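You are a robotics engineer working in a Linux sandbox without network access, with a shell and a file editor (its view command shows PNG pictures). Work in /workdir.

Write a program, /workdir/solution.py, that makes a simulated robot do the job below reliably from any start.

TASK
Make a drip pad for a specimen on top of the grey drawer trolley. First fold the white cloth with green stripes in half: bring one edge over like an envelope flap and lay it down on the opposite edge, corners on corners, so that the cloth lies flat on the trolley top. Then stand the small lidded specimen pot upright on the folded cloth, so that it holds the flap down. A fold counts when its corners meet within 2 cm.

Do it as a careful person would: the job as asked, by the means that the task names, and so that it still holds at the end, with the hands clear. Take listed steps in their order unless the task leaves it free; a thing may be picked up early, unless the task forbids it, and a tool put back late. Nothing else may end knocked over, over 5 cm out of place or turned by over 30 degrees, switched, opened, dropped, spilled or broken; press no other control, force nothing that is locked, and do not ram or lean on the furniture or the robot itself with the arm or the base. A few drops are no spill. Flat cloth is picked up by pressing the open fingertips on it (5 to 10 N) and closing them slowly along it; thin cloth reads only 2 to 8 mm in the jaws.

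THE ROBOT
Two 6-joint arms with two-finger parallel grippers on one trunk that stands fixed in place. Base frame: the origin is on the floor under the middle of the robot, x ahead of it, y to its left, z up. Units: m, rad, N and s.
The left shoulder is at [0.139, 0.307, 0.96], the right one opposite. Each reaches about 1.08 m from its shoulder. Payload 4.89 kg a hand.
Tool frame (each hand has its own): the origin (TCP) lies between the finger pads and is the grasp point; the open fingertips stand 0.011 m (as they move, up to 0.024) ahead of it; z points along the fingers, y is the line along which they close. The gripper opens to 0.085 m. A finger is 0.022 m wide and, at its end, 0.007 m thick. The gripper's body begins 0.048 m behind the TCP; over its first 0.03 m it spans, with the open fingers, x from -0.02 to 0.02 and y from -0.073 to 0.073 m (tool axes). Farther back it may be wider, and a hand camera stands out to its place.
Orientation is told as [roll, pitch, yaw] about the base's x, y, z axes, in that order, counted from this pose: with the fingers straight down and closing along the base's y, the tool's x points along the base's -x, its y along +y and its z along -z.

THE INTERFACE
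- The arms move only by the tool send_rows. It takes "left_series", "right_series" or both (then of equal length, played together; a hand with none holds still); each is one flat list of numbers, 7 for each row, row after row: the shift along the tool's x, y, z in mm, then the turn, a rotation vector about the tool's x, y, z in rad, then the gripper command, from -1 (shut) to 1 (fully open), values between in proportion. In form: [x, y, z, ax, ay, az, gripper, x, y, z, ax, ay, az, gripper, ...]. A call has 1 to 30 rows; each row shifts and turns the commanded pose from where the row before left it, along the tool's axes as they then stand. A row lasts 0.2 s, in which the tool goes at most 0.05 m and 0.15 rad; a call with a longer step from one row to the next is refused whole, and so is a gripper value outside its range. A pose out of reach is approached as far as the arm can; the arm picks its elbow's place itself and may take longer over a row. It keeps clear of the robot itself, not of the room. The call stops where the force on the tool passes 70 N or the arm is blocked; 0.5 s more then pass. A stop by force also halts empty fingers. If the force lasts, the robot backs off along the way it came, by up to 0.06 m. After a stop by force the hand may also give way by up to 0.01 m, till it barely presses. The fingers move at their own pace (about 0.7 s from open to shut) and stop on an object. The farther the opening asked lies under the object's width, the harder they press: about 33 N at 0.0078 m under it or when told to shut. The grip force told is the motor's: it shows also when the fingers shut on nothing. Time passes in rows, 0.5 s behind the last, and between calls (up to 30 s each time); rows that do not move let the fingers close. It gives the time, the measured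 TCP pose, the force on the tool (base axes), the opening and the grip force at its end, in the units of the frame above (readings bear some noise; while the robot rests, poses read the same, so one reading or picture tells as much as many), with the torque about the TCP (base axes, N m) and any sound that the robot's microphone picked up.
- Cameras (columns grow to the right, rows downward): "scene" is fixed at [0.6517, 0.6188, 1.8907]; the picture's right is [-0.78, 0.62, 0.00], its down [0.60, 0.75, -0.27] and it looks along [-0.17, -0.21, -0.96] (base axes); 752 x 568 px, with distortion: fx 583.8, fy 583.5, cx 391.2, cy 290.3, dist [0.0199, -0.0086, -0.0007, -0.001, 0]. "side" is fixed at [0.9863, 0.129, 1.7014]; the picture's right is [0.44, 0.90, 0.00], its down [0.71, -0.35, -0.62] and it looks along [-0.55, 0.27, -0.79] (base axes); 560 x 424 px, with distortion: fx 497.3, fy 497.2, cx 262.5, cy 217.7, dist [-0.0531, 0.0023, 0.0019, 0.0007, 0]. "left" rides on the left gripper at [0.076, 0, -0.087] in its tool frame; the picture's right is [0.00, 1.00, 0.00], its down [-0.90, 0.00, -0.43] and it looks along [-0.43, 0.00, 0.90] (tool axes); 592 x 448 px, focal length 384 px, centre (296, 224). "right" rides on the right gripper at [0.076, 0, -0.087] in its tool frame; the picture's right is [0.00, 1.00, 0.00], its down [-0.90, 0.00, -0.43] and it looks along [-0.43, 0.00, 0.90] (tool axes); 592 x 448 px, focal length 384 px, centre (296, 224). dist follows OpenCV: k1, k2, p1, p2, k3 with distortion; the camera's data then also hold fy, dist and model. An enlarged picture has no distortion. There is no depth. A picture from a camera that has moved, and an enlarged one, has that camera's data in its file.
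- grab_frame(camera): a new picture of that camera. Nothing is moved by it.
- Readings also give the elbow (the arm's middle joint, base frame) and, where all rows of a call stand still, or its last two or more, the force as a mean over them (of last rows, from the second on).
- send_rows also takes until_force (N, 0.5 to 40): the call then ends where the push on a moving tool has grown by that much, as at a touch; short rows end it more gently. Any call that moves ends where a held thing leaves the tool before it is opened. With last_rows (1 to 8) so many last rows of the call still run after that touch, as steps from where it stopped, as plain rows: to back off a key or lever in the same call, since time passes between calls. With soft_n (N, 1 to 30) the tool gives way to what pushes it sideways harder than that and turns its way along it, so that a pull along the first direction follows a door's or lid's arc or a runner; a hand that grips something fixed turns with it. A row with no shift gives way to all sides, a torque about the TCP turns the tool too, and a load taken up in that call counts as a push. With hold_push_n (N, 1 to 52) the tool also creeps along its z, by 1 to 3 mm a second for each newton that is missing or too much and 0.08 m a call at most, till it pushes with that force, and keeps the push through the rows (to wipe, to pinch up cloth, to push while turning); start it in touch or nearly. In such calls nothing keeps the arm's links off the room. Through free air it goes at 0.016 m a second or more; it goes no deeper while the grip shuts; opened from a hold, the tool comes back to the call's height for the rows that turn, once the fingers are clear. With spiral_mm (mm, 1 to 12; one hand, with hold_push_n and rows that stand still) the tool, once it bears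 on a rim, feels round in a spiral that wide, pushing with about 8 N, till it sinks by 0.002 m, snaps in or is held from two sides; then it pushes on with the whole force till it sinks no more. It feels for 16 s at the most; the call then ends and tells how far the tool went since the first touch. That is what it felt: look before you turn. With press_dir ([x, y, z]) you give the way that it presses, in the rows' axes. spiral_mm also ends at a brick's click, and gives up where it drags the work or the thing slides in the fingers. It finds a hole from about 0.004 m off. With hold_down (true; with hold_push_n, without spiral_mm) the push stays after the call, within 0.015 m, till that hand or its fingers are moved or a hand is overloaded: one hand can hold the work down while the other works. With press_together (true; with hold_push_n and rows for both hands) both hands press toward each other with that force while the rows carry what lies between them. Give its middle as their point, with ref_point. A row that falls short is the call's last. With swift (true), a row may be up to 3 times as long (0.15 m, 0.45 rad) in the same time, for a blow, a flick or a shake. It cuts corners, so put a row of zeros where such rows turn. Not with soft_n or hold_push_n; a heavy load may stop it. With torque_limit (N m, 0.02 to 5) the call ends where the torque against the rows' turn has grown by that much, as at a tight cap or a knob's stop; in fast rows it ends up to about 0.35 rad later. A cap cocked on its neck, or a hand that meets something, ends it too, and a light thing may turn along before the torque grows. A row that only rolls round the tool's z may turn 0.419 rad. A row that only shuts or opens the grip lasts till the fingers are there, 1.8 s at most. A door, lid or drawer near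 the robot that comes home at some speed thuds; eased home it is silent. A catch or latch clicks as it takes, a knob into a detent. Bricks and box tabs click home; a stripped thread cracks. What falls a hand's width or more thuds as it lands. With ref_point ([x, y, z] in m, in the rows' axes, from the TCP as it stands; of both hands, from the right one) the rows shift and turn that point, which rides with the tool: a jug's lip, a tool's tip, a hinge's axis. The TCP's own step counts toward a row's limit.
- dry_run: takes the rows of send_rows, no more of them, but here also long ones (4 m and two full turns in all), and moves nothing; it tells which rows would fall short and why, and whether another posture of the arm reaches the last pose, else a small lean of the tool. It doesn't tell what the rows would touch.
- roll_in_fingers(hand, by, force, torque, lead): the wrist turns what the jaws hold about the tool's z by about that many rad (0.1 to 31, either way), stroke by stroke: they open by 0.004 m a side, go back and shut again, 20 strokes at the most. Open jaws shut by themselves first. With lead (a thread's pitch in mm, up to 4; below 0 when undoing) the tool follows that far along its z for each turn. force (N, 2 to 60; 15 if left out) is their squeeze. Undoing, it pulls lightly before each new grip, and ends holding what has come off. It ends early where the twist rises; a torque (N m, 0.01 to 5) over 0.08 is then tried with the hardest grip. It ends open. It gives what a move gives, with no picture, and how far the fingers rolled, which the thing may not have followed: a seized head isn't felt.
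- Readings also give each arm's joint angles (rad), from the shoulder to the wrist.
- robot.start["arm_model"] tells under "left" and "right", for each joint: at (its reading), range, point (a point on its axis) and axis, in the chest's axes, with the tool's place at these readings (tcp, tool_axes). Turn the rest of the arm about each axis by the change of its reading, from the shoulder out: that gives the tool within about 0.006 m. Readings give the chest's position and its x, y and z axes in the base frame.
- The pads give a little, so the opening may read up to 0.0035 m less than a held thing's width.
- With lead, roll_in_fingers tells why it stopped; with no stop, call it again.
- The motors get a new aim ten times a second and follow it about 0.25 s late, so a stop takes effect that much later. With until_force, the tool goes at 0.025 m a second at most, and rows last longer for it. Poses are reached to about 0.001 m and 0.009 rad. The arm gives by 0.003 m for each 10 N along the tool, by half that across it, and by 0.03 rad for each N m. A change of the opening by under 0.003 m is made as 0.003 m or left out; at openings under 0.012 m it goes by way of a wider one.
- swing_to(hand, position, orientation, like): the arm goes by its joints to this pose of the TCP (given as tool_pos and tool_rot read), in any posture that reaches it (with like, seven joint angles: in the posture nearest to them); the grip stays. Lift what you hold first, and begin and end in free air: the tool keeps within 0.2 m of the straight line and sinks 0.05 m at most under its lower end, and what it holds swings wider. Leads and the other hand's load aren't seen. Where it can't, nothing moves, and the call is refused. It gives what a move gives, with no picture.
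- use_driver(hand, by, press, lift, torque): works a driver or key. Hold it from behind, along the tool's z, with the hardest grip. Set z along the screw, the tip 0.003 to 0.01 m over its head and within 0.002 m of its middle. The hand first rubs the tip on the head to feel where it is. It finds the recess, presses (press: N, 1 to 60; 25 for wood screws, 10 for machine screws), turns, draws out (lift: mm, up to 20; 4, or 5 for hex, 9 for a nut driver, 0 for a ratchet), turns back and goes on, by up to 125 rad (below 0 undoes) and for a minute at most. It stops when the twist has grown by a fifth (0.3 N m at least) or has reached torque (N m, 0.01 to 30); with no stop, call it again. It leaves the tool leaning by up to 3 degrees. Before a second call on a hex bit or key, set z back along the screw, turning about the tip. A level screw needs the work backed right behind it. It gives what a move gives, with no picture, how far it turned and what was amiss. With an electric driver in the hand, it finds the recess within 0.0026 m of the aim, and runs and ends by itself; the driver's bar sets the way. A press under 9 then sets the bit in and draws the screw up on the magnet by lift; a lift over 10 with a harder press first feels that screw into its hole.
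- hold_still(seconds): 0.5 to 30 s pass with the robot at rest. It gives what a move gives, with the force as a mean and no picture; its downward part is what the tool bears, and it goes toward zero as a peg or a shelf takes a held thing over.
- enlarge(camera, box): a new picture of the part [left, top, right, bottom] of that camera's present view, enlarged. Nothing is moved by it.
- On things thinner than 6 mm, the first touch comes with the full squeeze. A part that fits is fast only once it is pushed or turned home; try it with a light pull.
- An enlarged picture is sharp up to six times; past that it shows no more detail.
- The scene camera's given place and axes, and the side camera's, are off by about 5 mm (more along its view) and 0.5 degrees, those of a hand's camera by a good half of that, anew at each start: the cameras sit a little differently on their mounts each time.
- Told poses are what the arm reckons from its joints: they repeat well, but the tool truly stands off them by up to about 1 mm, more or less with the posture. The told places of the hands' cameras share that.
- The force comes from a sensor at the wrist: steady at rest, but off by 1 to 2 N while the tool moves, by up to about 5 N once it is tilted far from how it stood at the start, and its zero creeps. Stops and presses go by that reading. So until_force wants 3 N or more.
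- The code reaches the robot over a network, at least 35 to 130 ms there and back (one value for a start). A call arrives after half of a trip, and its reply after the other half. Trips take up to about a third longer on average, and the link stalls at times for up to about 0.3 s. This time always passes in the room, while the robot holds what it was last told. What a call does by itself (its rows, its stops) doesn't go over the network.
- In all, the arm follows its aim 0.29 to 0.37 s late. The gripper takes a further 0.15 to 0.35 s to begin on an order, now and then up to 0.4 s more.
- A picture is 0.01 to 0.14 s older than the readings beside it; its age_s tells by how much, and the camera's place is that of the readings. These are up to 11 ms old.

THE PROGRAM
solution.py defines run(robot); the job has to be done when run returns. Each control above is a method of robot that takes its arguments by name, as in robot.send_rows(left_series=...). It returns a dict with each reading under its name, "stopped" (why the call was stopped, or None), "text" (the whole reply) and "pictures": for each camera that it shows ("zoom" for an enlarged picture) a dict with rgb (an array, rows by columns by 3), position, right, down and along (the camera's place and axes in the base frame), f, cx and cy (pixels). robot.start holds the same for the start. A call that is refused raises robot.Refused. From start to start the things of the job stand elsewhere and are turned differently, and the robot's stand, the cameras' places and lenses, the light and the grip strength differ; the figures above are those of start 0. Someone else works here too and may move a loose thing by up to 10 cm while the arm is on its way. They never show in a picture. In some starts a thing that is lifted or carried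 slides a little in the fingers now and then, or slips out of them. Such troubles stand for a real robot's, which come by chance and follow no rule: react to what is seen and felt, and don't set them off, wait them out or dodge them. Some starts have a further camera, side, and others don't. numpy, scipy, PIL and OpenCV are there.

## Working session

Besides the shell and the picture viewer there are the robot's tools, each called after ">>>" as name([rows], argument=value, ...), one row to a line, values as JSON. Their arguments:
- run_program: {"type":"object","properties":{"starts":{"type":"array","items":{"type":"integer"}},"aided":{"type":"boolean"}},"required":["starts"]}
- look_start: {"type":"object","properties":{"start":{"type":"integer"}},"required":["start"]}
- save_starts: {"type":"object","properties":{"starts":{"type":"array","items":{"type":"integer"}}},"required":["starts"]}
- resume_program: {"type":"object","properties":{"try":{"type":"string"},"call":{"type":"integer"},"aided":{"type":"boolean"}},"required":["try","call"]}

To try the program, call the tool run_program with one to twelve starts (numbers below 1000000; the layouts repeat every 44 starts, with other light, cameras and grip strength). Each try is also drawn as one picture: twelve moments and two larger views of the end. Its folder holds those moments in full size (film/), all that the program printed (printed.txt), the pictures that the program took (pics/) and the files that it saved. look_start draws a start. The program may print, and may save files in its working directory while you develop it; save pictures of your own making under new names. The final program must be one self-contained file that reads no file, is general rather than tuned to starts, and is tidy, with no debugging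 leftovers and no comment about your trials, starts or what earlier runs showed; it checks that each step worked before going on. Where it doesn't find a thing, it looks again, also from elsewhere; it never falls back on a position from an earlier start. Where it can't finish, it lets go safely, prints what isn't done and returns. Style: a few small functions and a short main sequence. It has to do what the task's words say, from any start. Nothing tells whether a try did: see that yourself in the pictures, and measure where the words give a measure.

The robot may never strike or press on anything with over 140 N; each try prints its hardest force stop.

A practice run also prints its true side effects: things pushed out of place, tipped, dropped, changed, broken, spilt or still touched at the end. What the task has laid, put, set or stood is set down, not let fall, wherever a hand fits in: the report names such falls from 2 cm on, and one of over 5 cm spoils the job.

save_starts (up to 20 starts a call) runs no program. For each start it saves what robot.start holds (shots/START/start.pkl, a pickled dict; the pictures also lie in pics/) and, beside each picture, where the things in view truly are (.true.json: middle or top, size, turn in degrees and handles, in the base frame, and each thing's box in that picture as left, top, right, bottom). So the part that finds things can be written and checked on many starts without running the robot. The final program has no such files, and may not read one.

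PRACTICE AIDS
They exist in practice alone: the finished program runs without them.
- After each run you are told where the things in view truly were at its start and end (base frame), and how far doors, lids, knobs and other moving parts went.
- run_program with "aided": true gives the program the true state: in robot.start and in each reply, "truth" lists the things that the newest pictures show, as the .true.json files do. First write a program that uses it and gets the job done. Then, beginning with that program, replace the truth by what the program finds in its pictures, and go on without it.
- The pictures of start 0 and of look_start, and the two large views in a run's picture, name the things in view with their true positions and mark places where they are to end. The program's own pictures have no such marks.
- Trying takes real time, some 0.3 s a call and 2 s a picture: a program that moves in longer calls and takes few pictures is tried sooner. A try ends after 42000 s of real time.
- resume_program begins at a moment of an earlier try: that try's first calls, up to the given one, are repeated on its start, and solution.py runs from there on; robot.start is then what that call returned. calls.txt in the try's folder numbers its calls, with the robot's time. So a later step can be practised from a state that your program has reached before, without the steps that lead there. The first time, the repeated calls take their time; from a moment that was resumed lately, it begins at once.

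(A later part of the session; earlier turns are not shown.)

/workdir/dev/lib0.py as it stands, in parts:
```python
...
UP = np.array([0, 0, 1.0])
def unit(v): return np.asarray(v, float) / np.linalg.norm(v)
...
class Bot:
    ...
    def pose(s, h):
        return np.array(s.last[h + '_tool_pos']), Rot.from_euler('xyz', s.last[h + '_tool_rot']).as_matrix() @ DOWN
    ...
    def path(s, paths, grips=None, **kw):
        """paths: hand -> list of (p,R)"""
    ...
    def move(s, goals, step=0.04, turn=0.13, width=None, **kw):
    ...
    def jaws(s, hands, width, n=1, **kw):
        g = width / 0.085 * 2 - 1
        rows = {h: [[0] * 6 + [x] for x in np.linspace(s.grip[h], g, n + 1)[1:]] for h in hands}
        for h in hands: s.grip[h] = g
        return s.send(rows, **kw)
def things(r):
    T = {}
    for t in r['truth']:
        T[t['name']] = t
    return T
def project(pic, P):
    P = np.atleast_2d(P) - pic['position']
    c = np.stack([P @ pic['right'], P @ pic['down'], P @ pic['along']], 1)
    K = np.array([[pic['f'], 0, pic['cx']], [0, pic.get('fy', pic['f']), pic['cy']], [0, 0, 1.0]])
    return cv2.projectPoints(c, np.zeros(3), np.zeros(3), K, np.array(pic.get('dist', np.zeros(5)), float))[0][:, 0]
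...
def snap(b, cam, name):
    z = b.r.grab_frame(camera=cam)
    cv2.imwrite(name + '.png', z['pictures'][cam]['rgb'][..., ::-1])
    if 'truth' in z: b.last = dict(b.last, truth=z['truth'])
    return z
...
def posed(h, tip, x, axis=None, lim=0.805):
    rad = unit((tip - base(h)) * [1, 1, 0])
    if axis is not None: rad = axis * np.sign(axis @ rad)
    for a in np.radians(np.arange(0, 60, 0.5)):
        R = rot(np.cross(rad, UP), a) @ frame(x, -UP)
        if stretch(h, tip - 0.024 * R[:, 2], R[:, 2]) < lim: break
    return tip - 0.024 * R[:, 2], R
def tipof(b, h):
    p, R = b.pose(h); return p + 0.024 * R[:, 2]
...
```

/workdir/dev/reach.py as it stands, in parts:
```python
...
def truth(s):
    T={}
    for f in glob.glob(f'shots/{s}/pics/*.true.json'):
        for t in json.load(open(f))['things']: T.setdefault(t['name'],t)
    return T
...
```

View /workdir/dev/m.png

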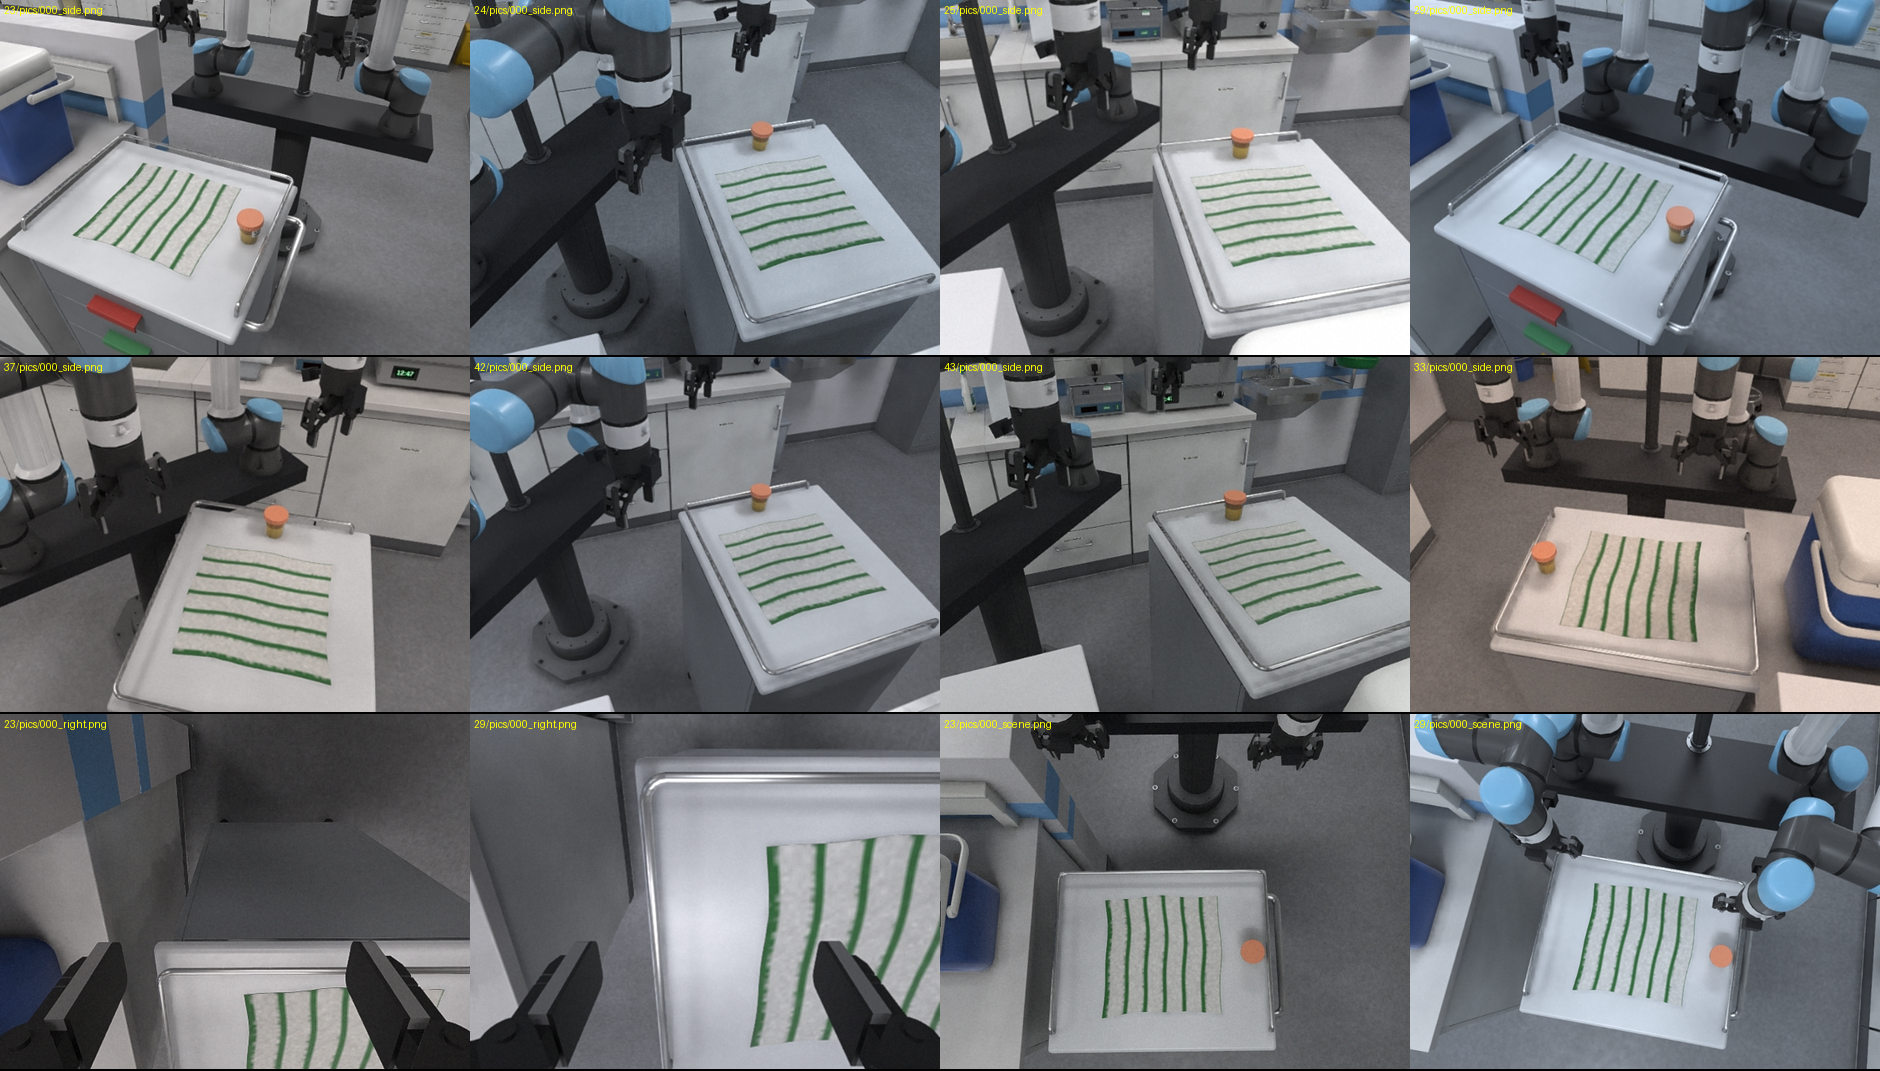

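```bash
cd /workdir; python3 - <<'E'
import cv2, numpy as np
a=cv2.imread('shots/23/pics/000_side.png')[:240,:280]; b=cv2.imread('shots/23/pics/000_scene.png')[:430,:280]
c=cv2.imread('shots/33/pics/000_scene.png')[:430,:280]; d=cv2.imread('shots/33/pics/000_side.png')[100:,330:]
W=np.zeros((860,1900,3),np.uint8)
x=0
for im in (a,b,c):
    im=cv2.resize(im,None,fx=2,fy=2,interpolation=cv2.INTER_CUBIC); im=np.clip(im*1.2,0,255).astype(np.uint8); W[:im.shape[0],x:x+560]=im; x+=600
cv2.imwrite('dev/m.png',W[:,:1800])
E
```

```text
(no output)
```

View /workdir/dev/m.png

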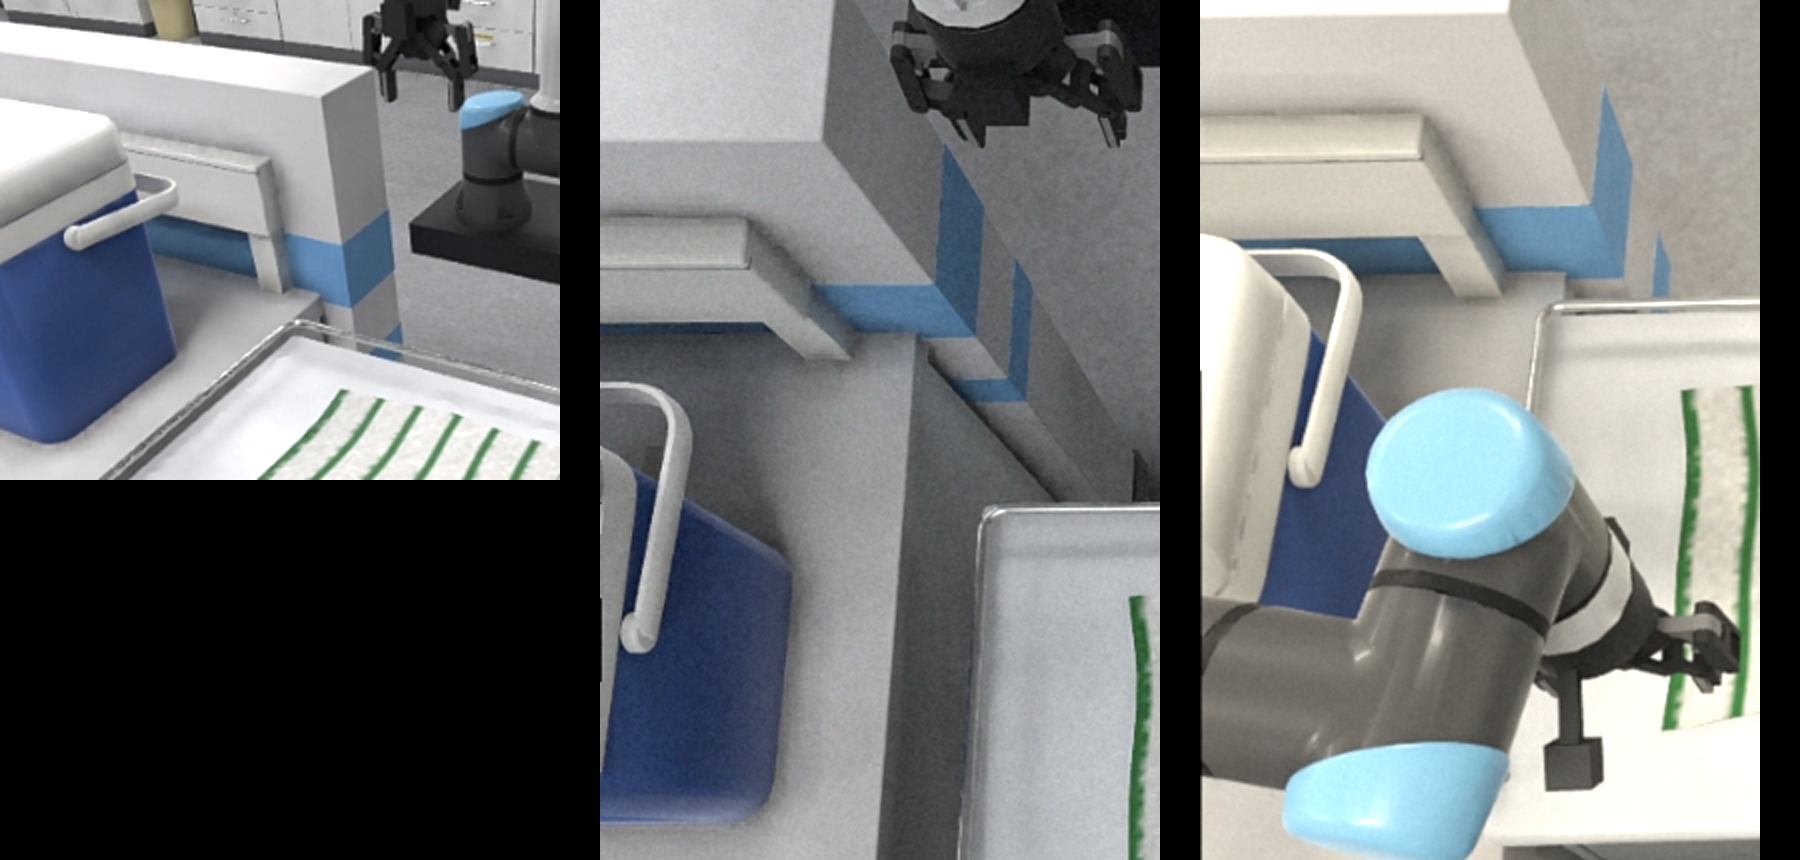

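```bash
cd /workdir; cat > dev/t3.py <<'E'
import sys; sys.path.insert(0,'dev')
from lib0 import *
import pickle
def ray(pic,u):
    K=np.array([[pic['f'],0,pic['cx']],[0,pic.get('fy',pic['f']),pic['cy']],[0,0,1.0]])
    x=cv2.undistortPoints(np.array([[u]],float),K,np.array(pic.get('dist',np.zeros(5)),float))[0,0]
    return pic['position'],unit(x[0]*pic['right']+x[1]*pic['down']+pic['along'])
def tri(rs):
    A=sum(np.eye(3)-np.outer(d,d) for o,d in rs); b=sum((np.eye(3)-np.outer(d,d))@o for o,d in rs); return np.linalg.solve(A,b)
P=pickle.load(open('shots/23/start.pkl','rb'))['pictures']
for n,a,b in (('wall top',(321,98),(822-600,141)),('blue top',(342,245),(935-600,285)),('blue top far',(388,211),(945-600,143)),('rail corner',(298,322),(988-600,511)),('handle end',(73,236),(638-600,632))):
    print(n,tri([ray(P['side'],np.array(a)/2),ray(P['scene'],np.array(b)/2)]))
o,d=ray(P['side'],(108/2,118/2)); print([ (o+d*(z-o[2])/d[2]) for z in (1.1,1.15,1.2)])
E
python3 dev/t3.py
```

```text
wall top [ 0.5216 -0.4454  1.1723]
blue top [ 0.5233 -0.4439  0.9577]
blue top far [ 0.3842 -0.4477  0.9502]
rail corner [ 0.7218 -0.3861  0.9544]
handle end [ 0.8524 -0.5719  1.1044]
[array([ 0.5248, -0.8309,  1.1   ]), array([ 0.6302, -0.7084,  1.15  ]), array([ 0.7357, -0.5858,  1.2   ])]
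```

```bash
cd /workdir; cat > dev/e4.py <<'E'
def run(robot):
    b = Bot(robot); T = things(robot.start)
    key = [0.575, 0.583, 0.611, 0.628, 0.645, 0.676].index(round(T['sample trolley top']['top'][0], 3))
    P = [(0.03, 0.018, 6), (0.03, 0.023, 6), (0.03, 0.028, 6), (0.03, 0.018, 2), (0.03, 0.023, 2), (0.04, 0.032, 3)]
    C = np.array(T['cleaning cloth']['own_corners'])
    for k in range(4):
        W, IN, n = P[(key + k) % 6]
        iL, tL, iR, tR = (0, 3, 1, 2) if k % 2 == 0 else (3, 0, 2, 1)
        e = unit((C[iL] - C[iR]) * [1, 1, 0]); d = unit((C[tL] + C[tR] - C[iL] - C[iR]) * [1, 1, 0]); d = unit(d - e * (d @ e))
        out = {'left': e, 'right': -e}
        g = {h: c - out[h] * 0.02 + d * (IN - W / 2) for h, c in zip(out, (C[iL], C[iR]))}
        for h in g: g[h][2] = 0.917
        b.move({h: posed(h, p + UP * 0.03, out[h], e) for h, p in g.items()}, width=W)
        b.move({h: posed(h, p + UP * 0.006, out[h], e) for h, p in g.items()})
        b.move({h: (b.pose(h)[0] - UP * 0.02, b.pose(h)[1]) for h in g}, step=0.005, until_force=3)
        b.jaws(g, W, n=2, hold_push_n=7)
        b.jaws(g, 0.0, n=n, hold_push_n=7)
        w0 = [b.last[h + '_gripper_width'] for h in g]
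        p0 = {h: tipof(b, h) for h in g}
        b.move({h: posed(h, p0[h] + UP * 0.06 + d * 0.04, out[h]) for h in g}, step=0.015)
        w1 = [b.last[h + '_gripper_width'] for h in g]; st = b.last['stopped']
        snap(b, 'left', f'l{k}'); snap(b, 'right', f'r{k}'); C1 = np.array(things(b.last)['cleaning cloth']['own_corners'])
        rel = [(C1[i] - tipof(b, h)) @ np.array([d, out[h], UP]).T for h, i in zip(g, (iL, iR))]
        b.move({h: posed(h, p0[h] + UP * 0.004 - d * 0.003, out[h]) for h in g}, step=0.015)
        b.jaws(g, 0.02); b.move({h: posed(h, tipof(b, h) + UP * 0.06, out[h]) for h in g})
        snap(b, 'scene', f's{k}'); C = np.array(things(b.last)['cleaning cloth']['own_corners'])
        print(k, (W, IN, n), w0, w1, 'STOP' if st else '', np.round(rel[0] * 1000), np.round(rel[1] * 1000), 'z after', C[iL][2], C[iR][2], 't', b.last['clock'])
E
cat dev/lib0.py dev/e4.py > solution.py
```

```text
(no output)
```

>>> run_program(starts=[30,36,27,38,32,84], aided=true)

```text
start 30: the program ran to its end; ended at 71 s after 48 calls; force stops 0; side effects: none; picture: runs/007_start30/film.png
truly, at the start (base frame, m): cleaning cloth middle [0.576, 0.024, 0.916], its own corners [[0.415, 0.177, 0.917], [0.424, -0.125, 0.918], [0.727, -0.123, 0.917], [0.719, 0.179, 0.917]], 100% lying open; sample trolley top top [0.575, 0.025, 0.915], turned -90.0 degrees; urine pot middle [0.573, -0.2, 0.949], turned 0.0 degrees
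truly, at the end (base frame, m): cleaning cloth middle [0.569, 0.023, 0.916], its own corners [[0.418, 0.173, 0.919], [0.426, -0.127, 0.919], [0.712, -0.122, 0.917], [0.7, 0.177, 0.916]], 100% lying open; sample trolley top top [0.575, 0.025, 0.915], turned -90.0 degrees; urine pot middle [0.573, -0.2, 0.949], turned 0.0 degrees
0 (0.03, 0.018, 6) [0.0016, 0.0026] [0.0016, 0.0026]  [-1. 17. -2.] [ 0. 10. 15.] z after 0.916 0.931 t 16.8
1 (0.03, 0.023, 6) [0.0019, 0.0019] [0.0019, 0.0019]  [-1. 17.  0.] [-1. 20.  0.] z after 0.917 0.917 t 32.6
2 (0.03, 0.028, 6) [0.0026, 0.0058] [0.0026, 0.0026]  [-0. 18.  6.] [-2. 25. 11.] z after 0.921 0.918 t 51.9
3 (0.03, 0.018, 2) [0.0058, 0.0051] [0.0019, 0.0019]  [-0. 17.  1.] [-1. 18. -0.] z after 0.916 0.917 t 70.6

start 36: the program ran to its end; ended at 73 s after 48 calls; force stops 0; side effects: none; picture: runs/007_start36/film.png
truly, at the start (base frame, m): cleaning cloth middle [0.584, -0.026, 0.916], its own corners [[0.423, 0.127, 0.917], [0.432, -0.175, 0.918], [0.735, -0.173, 0.917], [0.727, 0.129, 0.917]], 100% lying open; sample trolley top top [0.583, -0.025, 0.915], turned -90.0 degrees; urine pot middle [0.581, -0.25, 0.949], turned 0.0 degrees
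truly, at the end (base frame, m): cleaning cloth middle [0.587, -0.023, 0.916], its own corners [[0.43, 0.125, 0.917], [0.448, -0.176, 0.917], [0.733, -0.165, 0.916], [0.719, 0.136, 0.917]], 100% lying open; sample trolley top top [0.583, -0.025, 0.915], turned -90.0 degrees; urine pot middle [0.581, -0.25, 0.949], turned 0.0 degrees
0 (0.03, 0.023, 6) [0.0023, 0.0034] [0.0023, 0.0023]  [-3. 19. -1.] [-0. 19.  2.] z after 0.917 0.917 t 19.4
1 (0.03, 0.028, 6) [0.0084, 0.0076] [0.008, 0.0076]  [-3. 18. -1.] [ 4. 14. -2.] z after 0.916 0.916 t 37.6
2 (0.03, 0.018, 2) [0.0023, 0.0065] [0.0023, 0.0023]  [-3. 20. -1.] [-0. 17.  1.] z after 0.917 0.917 t 54.9
3 (0.03, 0.023, 2) [0.0076, 0.0084] [0.0076, 0.0084]  [-3. 19. -1.] [ 1. 19.  0.] z after 0.917 0.916 t 72.6

start 27: the program ran to its end; ended at 78 s after 48 calls; force stops 0; side effects: none; picture: runs/007_start27/film.png
truly, at the start (base frame, m): cleaning cloth middle [0.612, 0.024, 0.916], its own corners [[0.451, 0.177, 0.917], [0.46, -0.125, 0.918], [0.763, -0.123, 0.917], [0.755, 0.179, 0.917]], 100% lying open; sample trolley top top [0.611, 0.025, 0.915], turned -90.0 degrees; urine pot middle [0.609, -0.2, 0.949], turned 0.0 degrees
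truly, at the end (base frame, m): cleaning cloth middle [0.623, 0.017, 0.916], its own corners [[0.482, 0.179, 0.916], [0.469, -0.122, 0.916], [0.75, -0.136, 0.917], [0.755, 0.162, 0.918]], 98% lying open; sample trolley top top [0.611, 0.025, 0.915], turned -90.0 degrees; urine pot middle [0.609, -0.2, 0.949], turned 0.0 degrees
0 (0.03, 0.028, 6) [0.0019, 0.0065] [0.0019, 0.0065]  [-1. 19.  0.] [-8. 15. -7.] z after 0.917 0.916 t 23.0
1 (0.03, 0.018, 2) [0.0019, 0.0019] [0.0019, 0.0019]  [-3. 17. -1.] [-1. 19. -0.] z after 0.917 0.917 t 38.7
2 (0.03, 0.023, 2) [0.0023, 0.0072] [0.0023, 0.0072]  [-1. 20. -0.] [-9. 16. -6.] z after 0.916 0.916 t 62.3
3 (0.04, 0.032, 3) [0.0027, 0.0027] [0.0027, 0.0027]  [-1. 17. -1.] [-2. 18.  1.] z after 0.918 0.917 t 78.0

start 38: the program ran to its end; ended at 72 s after 48 calls; force stops 0; side effects: none; picture: runs/007_start38/film.png
truly, at the start (base frame, m): cleaning cloth middle [0.629, 0.024, 0.916], its own corners [[0.468, 0.177, 0.917], [0.477, -0.125, 0.918], [0.78, -0.123, 0.917], [0.772, 0.179, 0.917]], 100% lying open; sample trolley top top [0.628, 0.025, 0.915], turned -90.0 degrees; urine pot middle [0.626, -0.2, 0.949], turned 0.0 degrees
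truly, at the end (base frame, m): cleaning cloth middle [0.627, 0.022, 0.916], its own corners [[0.476, 0.172, 0.922], [0.487, -0.123, 0.924], [0.768, -0.125, 0.917], [0.76, 0.174, 0.916]], 99% lying open; sample trolley top top [0.628, 0.025, 0.915], turned -90.0 degrees; urine pot middle [0.626, -0.2, 0.949], turned 0.0 degrees
0 (0.03, 0.018, 2) [0.0008, 0.0015] [0.0004, 0.0015]  [ 0. 15.  7.] [-1. 15. 11.] z after 0.922 0.924 t 15.2
1 (0.03, 0.023, 2) [0.0021, 0.0021] [0.0021, 0.0021]  [ 0. 17. -1.] [ 0. 18.  1.] z after 0.916 0.917 t 29.1
2 (0.04, 0.032, 3) [0.0036, 0.0047] [0.0036, 0.0025]  [-1. 18.  6.] [-1. 17. 10.] z after 0.923 0.924 t 47.7
3 (0.03, 0.018, 6) [0.0032, 0.0025] [0.0025, 0.0025]  [-1. 20. -1.] [-0. 19.  2.] z after 0.916 0.917 t 71.8

start 32: the program ran to its end; ended at 74 s after 48 calls; force stops 0; side effects: none; picture: runs/007_start32/film.png
truly, at the start (base frame, m): cleaning cloth middle [0.646, 0.074, 0.916], its own corners [[0.485, 0.227, 0.917], [0.494, -0.075, 0.918], [0.797, -0.073, 0.917], [0.789, 0.229, 0.917]], 100% lying open; sample trolley top top [0.645, 0.075, 0.915], turned -90.0 degrees; urine pot middle [0.643, -0.15, 0.949], turned 0.0 degrees
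truly, at the end (base frame, m): cleaning cloth middle [0.652, 0.074, 0.916], its own corners [[0.494, 0.221, 0.917], [0.513, -0.08, 0.917], [0.793, -0.067, 0.916], [0.783, 0.233, 0.916]], 100% lying open; sample trolley top top [0.645, 0.075, 0.915], turned -90.0 degrees; urine pot middle [0.643, -0.15, 0.949], turned 0.0 degrees
0 (0.03, 0.023, 2) [0.0029, 0.0024] [0.0024, 0.0024]  [-2. 19. -1.] [-4. 17. -1.] z after 0.917 0.916 t 19.3
1 (0.04, 0.032, 3) [0.0076, 0.0076] [0.0076, 0.0076]  [-2. 17. -1.] [-1. 19.  0.] z after 0.917 0.916 t 33.9
2 (0.03, 0.018, 6) [0.0029, 0.0024] [0.0024, 0.0024]  [-3. 19.  0.] [-3. 21.  1.] z after 0.917 0.917 t 53.0
3 (0.03, 0.023, 6) [0.0072, 0.0032] [0.0072, 0.0024]  [-4. 19. -1.] [-0. 15.  3.] z after 0.916 0.916 t 73.9

start 84: the program ran to its end; ended at 92 s after 48 calls; force stops 0; side effects: none; picture: runs/007_start84/film.png
truly, at the start (base frame, m): cleaning cloth middle [0.677, 0.024, 0.916], its own corners [[0.516, 0.177, 0.917], [0.525, -0.125, 0.918], [0.828, -0.123, 0.917], [0.82, 0.179, 0.917]], 100% lying open; sample trolley top top [0.676, 0.025, 0.915], turned -90.0 degrees; urine pot middle [0.674, -0.2, 0.949], turned 0.0 degrees; top sample trolley drawer middle [0.57, 0.025, 0.783], slid to 0.0 (shut 0.0, open 0.355); cool box lid middle [0.699, 0.67, 1.175], turned to -0.0 degrees (shut 0.0, open 105.0)
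truly, at the end (base frame, m): cleaning cloth middle [0.684, 0.028, 0.916], its own corners [[0.533, 0.18, 0.916], [0.541, -0.122, 0.917], [0.822, -0.117, 0.917], [0.809, 0.181, 0.916]], 99% lying open; sample trolley top top [0.676, 0.025, 0.915], turned -90.0 degrees; urine pot middle [0.674, -0.2, 0.949], turned 0.0 degrees
truly, parts that move: top sample trolley drawer slides from 0 (shut) to 355 (open) mm: 0 at the start, 0 to 0 on the way, 0 at the end; cool box lid turns from 0 (shut) to 105 (open) degrees: -0 at the start, -0 to -0 on the way, -0 at the end; second sample trolley drawer slides from 0 (shut) to 355 (open) mm: 0 at the start, 0 to 0 on the way, 0 at the end
0 (0.04, 0.032, 3) [0.0073, 0.0076] [0.0073, 0.0076]  [-1. 20. -1.] [-5. 19. -1.] z after 0.916 0.917 t 19.7
1 (0.03, 0.018, 6) [0.002, 0.002] [0.002, 0.002]  [-3. 19.  0.] [-1. 19. -1.] z after 0.917 0.917 t 40.8
2 (0.03, 0.023, 6) [0.0056, 0.0053] [0.002, 0.002]  [-1. 18.  0.] [-3. 19. -0.] z after 0.916 0.917 t 66.9
3 (0.03, 0.028, 6) [0.0039, 0.002] [0.0028, 0.002]  [-1. 17. -0.] [-1. 18. -0.] z after 0.916 0.917 t 92.0
```

```bash
cd /workdir; cat > dev/vis.py <<'E'
import cv2
import numpy as np
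from scipy.spatial import cKDTree
UP = np.array([0.0, 0.0, 1.0])
POT_HEIGHT, LID_WIDTH, LID_HEIGHT = 0.069, 0.058, 0.013

def unit(v):
    return v / np.linalg.norm(v)

def on_plane(pic, pixels, z):
    """Where the rays through these pixels (column, row) meet the level plane at height z."""
    lens = np.array([[pic["f"], 0, pic["cx"]], [0, pic.get("fy", pic["f"]), pic["cy"]], [0, 0, 1]])
    xy = cv2.undistortPoints(np.float64(pixels).reshape(-1, 1, 2), lens, np.float64(pic.get("dist", [0] * 5)))[:, 0]
    rays = xy[:, :1] * pic["right"] + xy[:, 1:] * pic["down"] + pic["along"]
    rays = rays[rays[:, 2] < -0.1]
    return pic["position"] + rays * (z - pic["position"][2]) / rays[:, 2:]

def colours(pic):
    """Log red, green and blue with the colour cast taken out, and brightness as a share of white."""
    rgb = cv2.GaussianBlur(np.float32(pic["rgb"]), (0, 0), 0.8) + 4
    light = rgb.mean(axis=2) / np.percentile(rgb.mean(axis=2), 95)
    log = np.log(rgb)
    tint = log - log.mean(axis=2, keepdims=True)
    return *np.moveaxis(log - np.median(tint[light > 0.6], axis=0), 2, 0), light

def stripe_pixels(pic):
    """The green pixels that lie on white: the cloth's stripes, which run out to all four corners."""
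    red, green, blue, light = colours(pic)
    greenness = np.minimum(green - red, green - blue)
    on_white = cv2.morphologyEx(light, cv2.MORPH_CLOSE, np.ones((41, 41))) > 0.55
    mask = (greenness > 0.035 / np.clip(light, 0.1, 0.7)) & (greenness > 0.4 * cv2.dilate(greenness, np.ones((7, 7)))) & on_white
    _, labels, stats, _ = cv2.connectedComponentsWithStats(np.uint8(mask))
    return np.argwhere(mask & (stats[labels, cv2.CC_STAT_AREA] >= 12))[:, ::-1]

def cloth_points(pic, z):
    """The largest group of stripe points, laid on the plane at height z."""
    pixels = stripe_pixels(pic)
    if len(pixels) < 100:
        return np.zeros((0, 3))
    points = on_plane(pic, pixels, z)
    cells = np.clip(np.int32((points[:, :2] - np.median(points[:, :2], axis=0)) / 0.005) + 100, 0, 199)
    grid = np.zeros((200, 200), np.uint8)
    grid[tuple(cells.T)] = 1
    group = cv2.connectedComponents(cv2.dilate(grid, cv2.getStructuringElement(cv2.MORPH_ELLIPSE, (13, 13))))[1][tuple(cells.T)]
    return points[group == np.bincount(group).argmax()]

def box(points):
    xy = cv2.boxPoints(cv2.minAreaRect(np.float32(points[:, :2])))
    return np.column_stack([xy, np.full(4, points[0, 2])])

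def corners(points):
    B = box(points); out=[]
    for i in range(4):
        w = unit(B[i]-B[i-1]) + unit(B[i]-B[(i+1)%4])
        out.append(points[np.argmax(points@w)])
    return np.array(out)

def lid_centre(pic, top):
    """Middle of the orange lid of the upright pot, or None."""
    red, green, blue, light = colours(pic)
    mask = cv2.morphologyEx(np.uint8((red - green > 0.25) & (red - green < 1.0) & (green - blue > 0.1) & (green - blue < 0.7)& (light > 0.2)), cv2.MORPH_OPEN, np.ones((5, 5)))
    res=[]
    for rim in cv2.findContours(mask, cv2.RETR_EXTERNAL, cv2.CHAIN_APPROX_NONE)[0]:
        if len(rim) < 40: continue
        points = on_plane(pic, rim, top + POT_HEIGHT - LID_HEIGHT / 2)
        if len(points)<40: continue
        middle, size, _ = cv2.minAreaRect(np.float32(points[:, :2]))
        res.append((np.array(middle), np.array(size)))
    return res
E
cat > dev/t4.py <<'E'
import sys; sys.path.insert(0,'dev')
from vis import *
from reach import truth
import pickle
np.set_printoptions(precision=3,suppress=True,linewidth=200)
tiles=[]
for s in range(44):
    P=pickle.load(open(f'shots/{s}/start.pkl','rb'))['pictures']; T=truth(s); C=np.array(T['cleaning cloth']['own_corners'])
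    line=f'{s}'
    for cam in ('scene','side'):
        pts=cloth_points(P[cam],0.917); K=corners(pts); B=box(pts)
        e=np.linalg.norm(C[:,None]-K[None],axis=2).min(1); eb=np.linalg.norm(C[:,None]-B[None],axis=2).min(1)
        line+=f' | {cam} {np.int32(e*1000)} box {int(eb.max()*1000)} lid '+' '.join(f'{int(1000*np.linalg.norm(m-T["urine pot"]["centre"][:2]))}{np.int32(np.sort(z)*1000)}' for m,z in lid_centre(P[cam],0.915))
    print(line)
E
python3 dev/t4.py
```

```text
0 | scene [50 44 43  5] box 38 lid 3[56 59] | side [ 3 42 21  7] box 10 lid 3[56 60]
1 | scene [ 2 48 49  8] box 40 lid 7[59 59] | side [ 9 29 32 10] box 23 lid 12[54 81]
2 | scene [10 36 35 12] box 28 lid 8[57 58] | side [13 39 34  7] box 29 lid 7[57 79]
3 | scene [ 0  9 24  6] box 11 lid 8[56 56] | side [ 6 41 42  6] box 33 lid 2[55 70]
4 | scene [12 35 33 14] box 26 lid 9[57 60] | side [10 38 36  7] box 28 lid 4[57 81]
5 | scene [13 47  6  9] box 20 lid 11[55 58] | side [ 6 44 46  8] box 39 lid 3[56 72]
6 | scene [ 1 45 46  6] box 12 lid 6[57 58] | side [ 6 38 42  7] box 32 lid 3[56 64]
7 | scene [14 46 44  6] box 38 lid 10[55 59] | side [ 7 40 39  5] box 32 lid 2[57 68]
8 | scene [ 5 49 49  6] box 42 lid 6[57 57] | side [13 37 37  8] box 31 lid 9[54 67]
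9 | scene [43 50 53  6] box 46 lid 10[56 64] | side [12 40 38  8] box 31 lid 9[58 65]
10 | scene [ 6 40 44  8] box 35 lid 1[60 60] | side [ 7 56 55 12] box 44 lid 9[55 60]
11 | scene [ 9 47 48  7] box 42 lid 10[57 59] | side [ 4 49 54  8] box 42 lid 10[56 71]
12 | scene [ 7 39 39  2] box 32 lid 5[56 60] | side [ 2 46 46  6] box 38 lid 5[55 62] 856[32 74]
13 | scene [ 4  1 24  9] box 12 lid 5[56 56] | side [ 1 43 40  2] box 33 lid 2[56 81]
14 | scene [10 20 23 12] box 23 lid 12[56 57] | side [10 41 38  6] box 31 lid 5[57 77]
15 | scene [12 37 41 17] box 34 lid 11[54 54] | side [ 7 47 46  2] box 38 lid 7[52 68]
16 | scene [13 13 10 11] box 18 lid 10[55 57] | side [ 8 35 36  8] box 26 lid 4[55 85]
17 | scene [13 14  8  9] box 21 lid 9[55 56] | side [ 8 34 38 11] box 29 lid 7[56 74]
18 | scene [50 42 43 13] box 35 lid 13[58 60] | side [ 8 39 40  4] box 32 lid 5[55 80]
19 | scene [ 8 42 41  3] box 32 lid 4[57 62] | side [ 9 41 39 12] box 30 lid 7[53 65]
20 | scene [15 35 34 11] box 27 lid 9[53 57] | side [ 1 43 44  6] box 38 lid 5[55 76]
21 | scene [18 27 30 18] box 22 lid 16[55 59] | side [ 8 36 38  8] box 28 lid 3[55 78]
22 | scene [8 9 5 7] box 15 lid 6[57 60] | side [ 7 52 56  7] box 47 lid 20[53 79]
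23 | scene [ 2  9 48  4] box 17 lid 4[56 57] | side [14 44 43 11] box 34 lid 6[55 69]
24 | scene [41  9 36 14] box 19 lid 11[58 59] | side [ 9 53 52  5] box 42 lid 16[56 85]
25 | scene [40 43 43  2] box 37 lid 0[57 64] | side [11 34 33  9] box 25 lid 6[54 95]
26 | scene [ 9 52 50  6] box 43 lid 7[56 57] | side [13 45 45  6] box 38 lid 12[58 73]
27 | scene [ 6 49 48  7] box 15 lid 4[56 59] | side [12 40 38  8] box 30 lid 5[55 63]
28 | scene [ 5 47 47  0] box 39 lid 3[55 59] | side [ 5 43 45  5] box 38 lid 5[56 65]
29 | scene [ 6 50 53  6] box 47 lid 10[56 57] | side [11 41 40  7] box 31 lid 2[54 68]
30 | scene [16 41 12 10] box 19 lid 8[55 56] | side [ 1 43 44  5] box 36 lid 1[53 73]
31 | scene [10 36 24 12] box 11 lid 8[56 61] | side [13 38 38  6] box 31 lid 10[57 74]
32 | scene [31 41 42  8] box 35 lid 5[56 60] | side [ 8 39 41  6] box 31 lid 3[55 74]
33 | scene [ 5 48 50 10] box 41 lid 9[56 60] | side [ 6 43 42  4] box 32 lid 3[56 71]
34 | scene [ 6 40 39  4] box 32 lid 5[56 60] | side [11 55 53  4] box 47 lid 21[54 78]
35 | scene [ 6 39 41  4] box 32 lid 3[57 61] | side [11 47 10  8] box 19 lid 7[55 65]
36 | scene [12 44 44  4] box 38 lid 10[56 58] | side [ 7 50 48  3] box 41 lid 9[54 70]
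37 | scene [ 2 39 40  1] box 12 lid 5[56 58] | side [ 5 42 44  1] box 36 lid 4[59 75]
38 | scene [ 3 40 39  6] box 34 lid 7[57 60] | side [11 43 40  5] box 33 lid 8[54 80]
39 | scene [6 1 8 9] box 11 lid 5[55 57] | side [ 6 36 39  8] box 29 lid 5[56 74]
40 | scene [12 29 15 11] box 20 lid 10[57 57] | side [ 1 48 47  5] box 38 lid 12[55 94]
41 | scene [ 7 46 43  4] box 37 lid 2[57 57] | side [ 6 41 40  6] box 33 lid 2[56 64]
42 | scene [118   4   4   1] box 10 lid 1[58 59] | side [ 6 36 38  7] box 28 lid 4[55 88]
43 | scene [ 8 43 44  7] box 39 lid 11[57 67] | side [ 4 42 44  3] box 36 lid 8[54 90]
```

```bash
cd /workdir; cat > dev/t5.py <<'E'
import sys; sys.path.insert(0,'dev')
from vis import *
from reach import truth
from lib0 import project
import pickle
np.set_printoptions(precision=0,suppress=True,linewidth=200)
tiles=[]
for s in range(44):
    P=pickle.load(open(f'shots/{s}/start.pkl','rb'))['pictures']; T=truth(s); C=np.array(T['cleaning cloth']['own_corners']); m=C.mean(0)
    line=f'{s}'
    for cam in ('scene','side'):
        pic=P[cam]; rgb=cv2.GaussianBlur(np.float32(pic['rgb']),(0,0),1.5)+4; l=np.log(rgb)
        def poly(k):
            M=np.zeros(rgb.shape[:2],np.uint8); cv2.fillPoly(M,[np.int32(project(pic,m+(C-m)*k))],1); return M>0
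        gb=l[...,1]-l[...,2]; rg=l[...,0]-l[...,1]; br=rgb.mean(2); ref=np.median(br[poly(0.9)])
        tab=poly(1.3)&~poly(1.15)&(br>0.7*ref); gr=cv2.dilate(np.uint8(rg-np.median(rg[tab])<-0.06),np.ones((5,5)))>0; cl=poly(0.9)&~gr&(br>0.7*ref)
        g0=np.median(gb[tab]); r0=np.median(rg[tab])
        line+=f' | {cam} ref {ref:.0f} gb tab {np.percentile(gb[tab]-g0,[5,95])*1000} cl {np.percentile(gb[cl]-g0,[5,50])*1000} rg {np.median(rg[cl]-r0)*1000:.0f}'
        if cam=='scene' and s%4==1: tiles.append(cv2.resize(np.uint8(np.clip((gb-g0)*2000+80,0,255)),(460,348),interpolation=cv2.INTER_AREA))
    if s%3==0: print(line)
tiles.append(tiles[0]*0)
cv2.imwrite('dev/m.png',np.vstack([np.hstack(tiles[i:i+4]) for i in (0,4,8)]))
E
python3 dev/t5.py
```

```text
0 | scene ref 174 gb tab [-8.  8.] cl [24. 30.] rg 11 | side ref 175 gb tab [-4. 84.] cl [26. 30.] rg 11
3 | scene ref 175 gb tab [-5.  9.] cl [26. 31.] rg 12 | side ref 166 gb tab [-5.  6.] cl [24. 29.] rg 11
6 | scene ref 169 gb tab [-7.  9.] cl [24. 30.] rg 11 | side ref 208 gb tab [ -4. 251.] cl [26. 30.] rg 10
9 | scene ref 180 gb tab [-151.    9.] cl [25. 31.] rg 12 | side ref 171 gb tab [-5.  5.] cl [23. 28.] rg 10
12 | scene ref 185 gb tab [-4.  6.] cl [25. 30.] rg 11 | side ref 175 gb tab [ -4. 198.] cl [26. 29.] rg 12
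15 | scene ref 203 gb tab [-4.  6.] cl [27. 30.] rg 11 | side ref 202 gb tab [-4.  7.] cl [28. 31.] rg 12
18 | scene ref 169 gb tab [-5.  8.] cl [27. 30.] rg 12 | side ref 178 gb tab [-4.  5.] cl [26. 29.] rg 11
21 | scene ref 193 gb tab [-3.  5.] cl [27. 30.] rg 12 | side ref 166 gb tab [-4.  6.] cl [27. 31.] rg 11
24 | scene ref 185 gb tab [-3.  6.] cl [27. 30.] rg 12 | side ref 179 gb tab [-3.  5.] cl [26. 31.] rg 11
27 | scene ref 192 gb tab [-8. 12.] cl [22. 25.] rg 11 | side ref 190 gb tab [-12. 195.] cl [17. 23.] rg 8
30 | scene ref 194 gb tab [-8.  7.] cl [23. 29.] rg 12 | side ref 210 gb tab [-7.  7.] cl [20. 25.] rg 9
33 | scene ref 199 gb tab [-4.  9.] cl [26. 30.] rg 12 | side ref 177 gb tab [-6.  8.] cl [24. 30.] rg 11
36 | scene ref 203 gb tab [-3.  6.] cl [26. 29.] rg 11 | side ref 189 gb tab [-4.  6.] cl [26. 30.] rg 12
39 | scene ref 202 gb tab [-4.  8.] cl [25. 29.] rg 11 | side ref 162 gb tab [-3.  5.] cl [25. 28.] rg 10
42 | scene ref 169 gb tab [-4.  8.] cl [25. 29.] rg 11 | side ref 171 gb tab [-3.  4.] cl [25. 29.] rg 11
```

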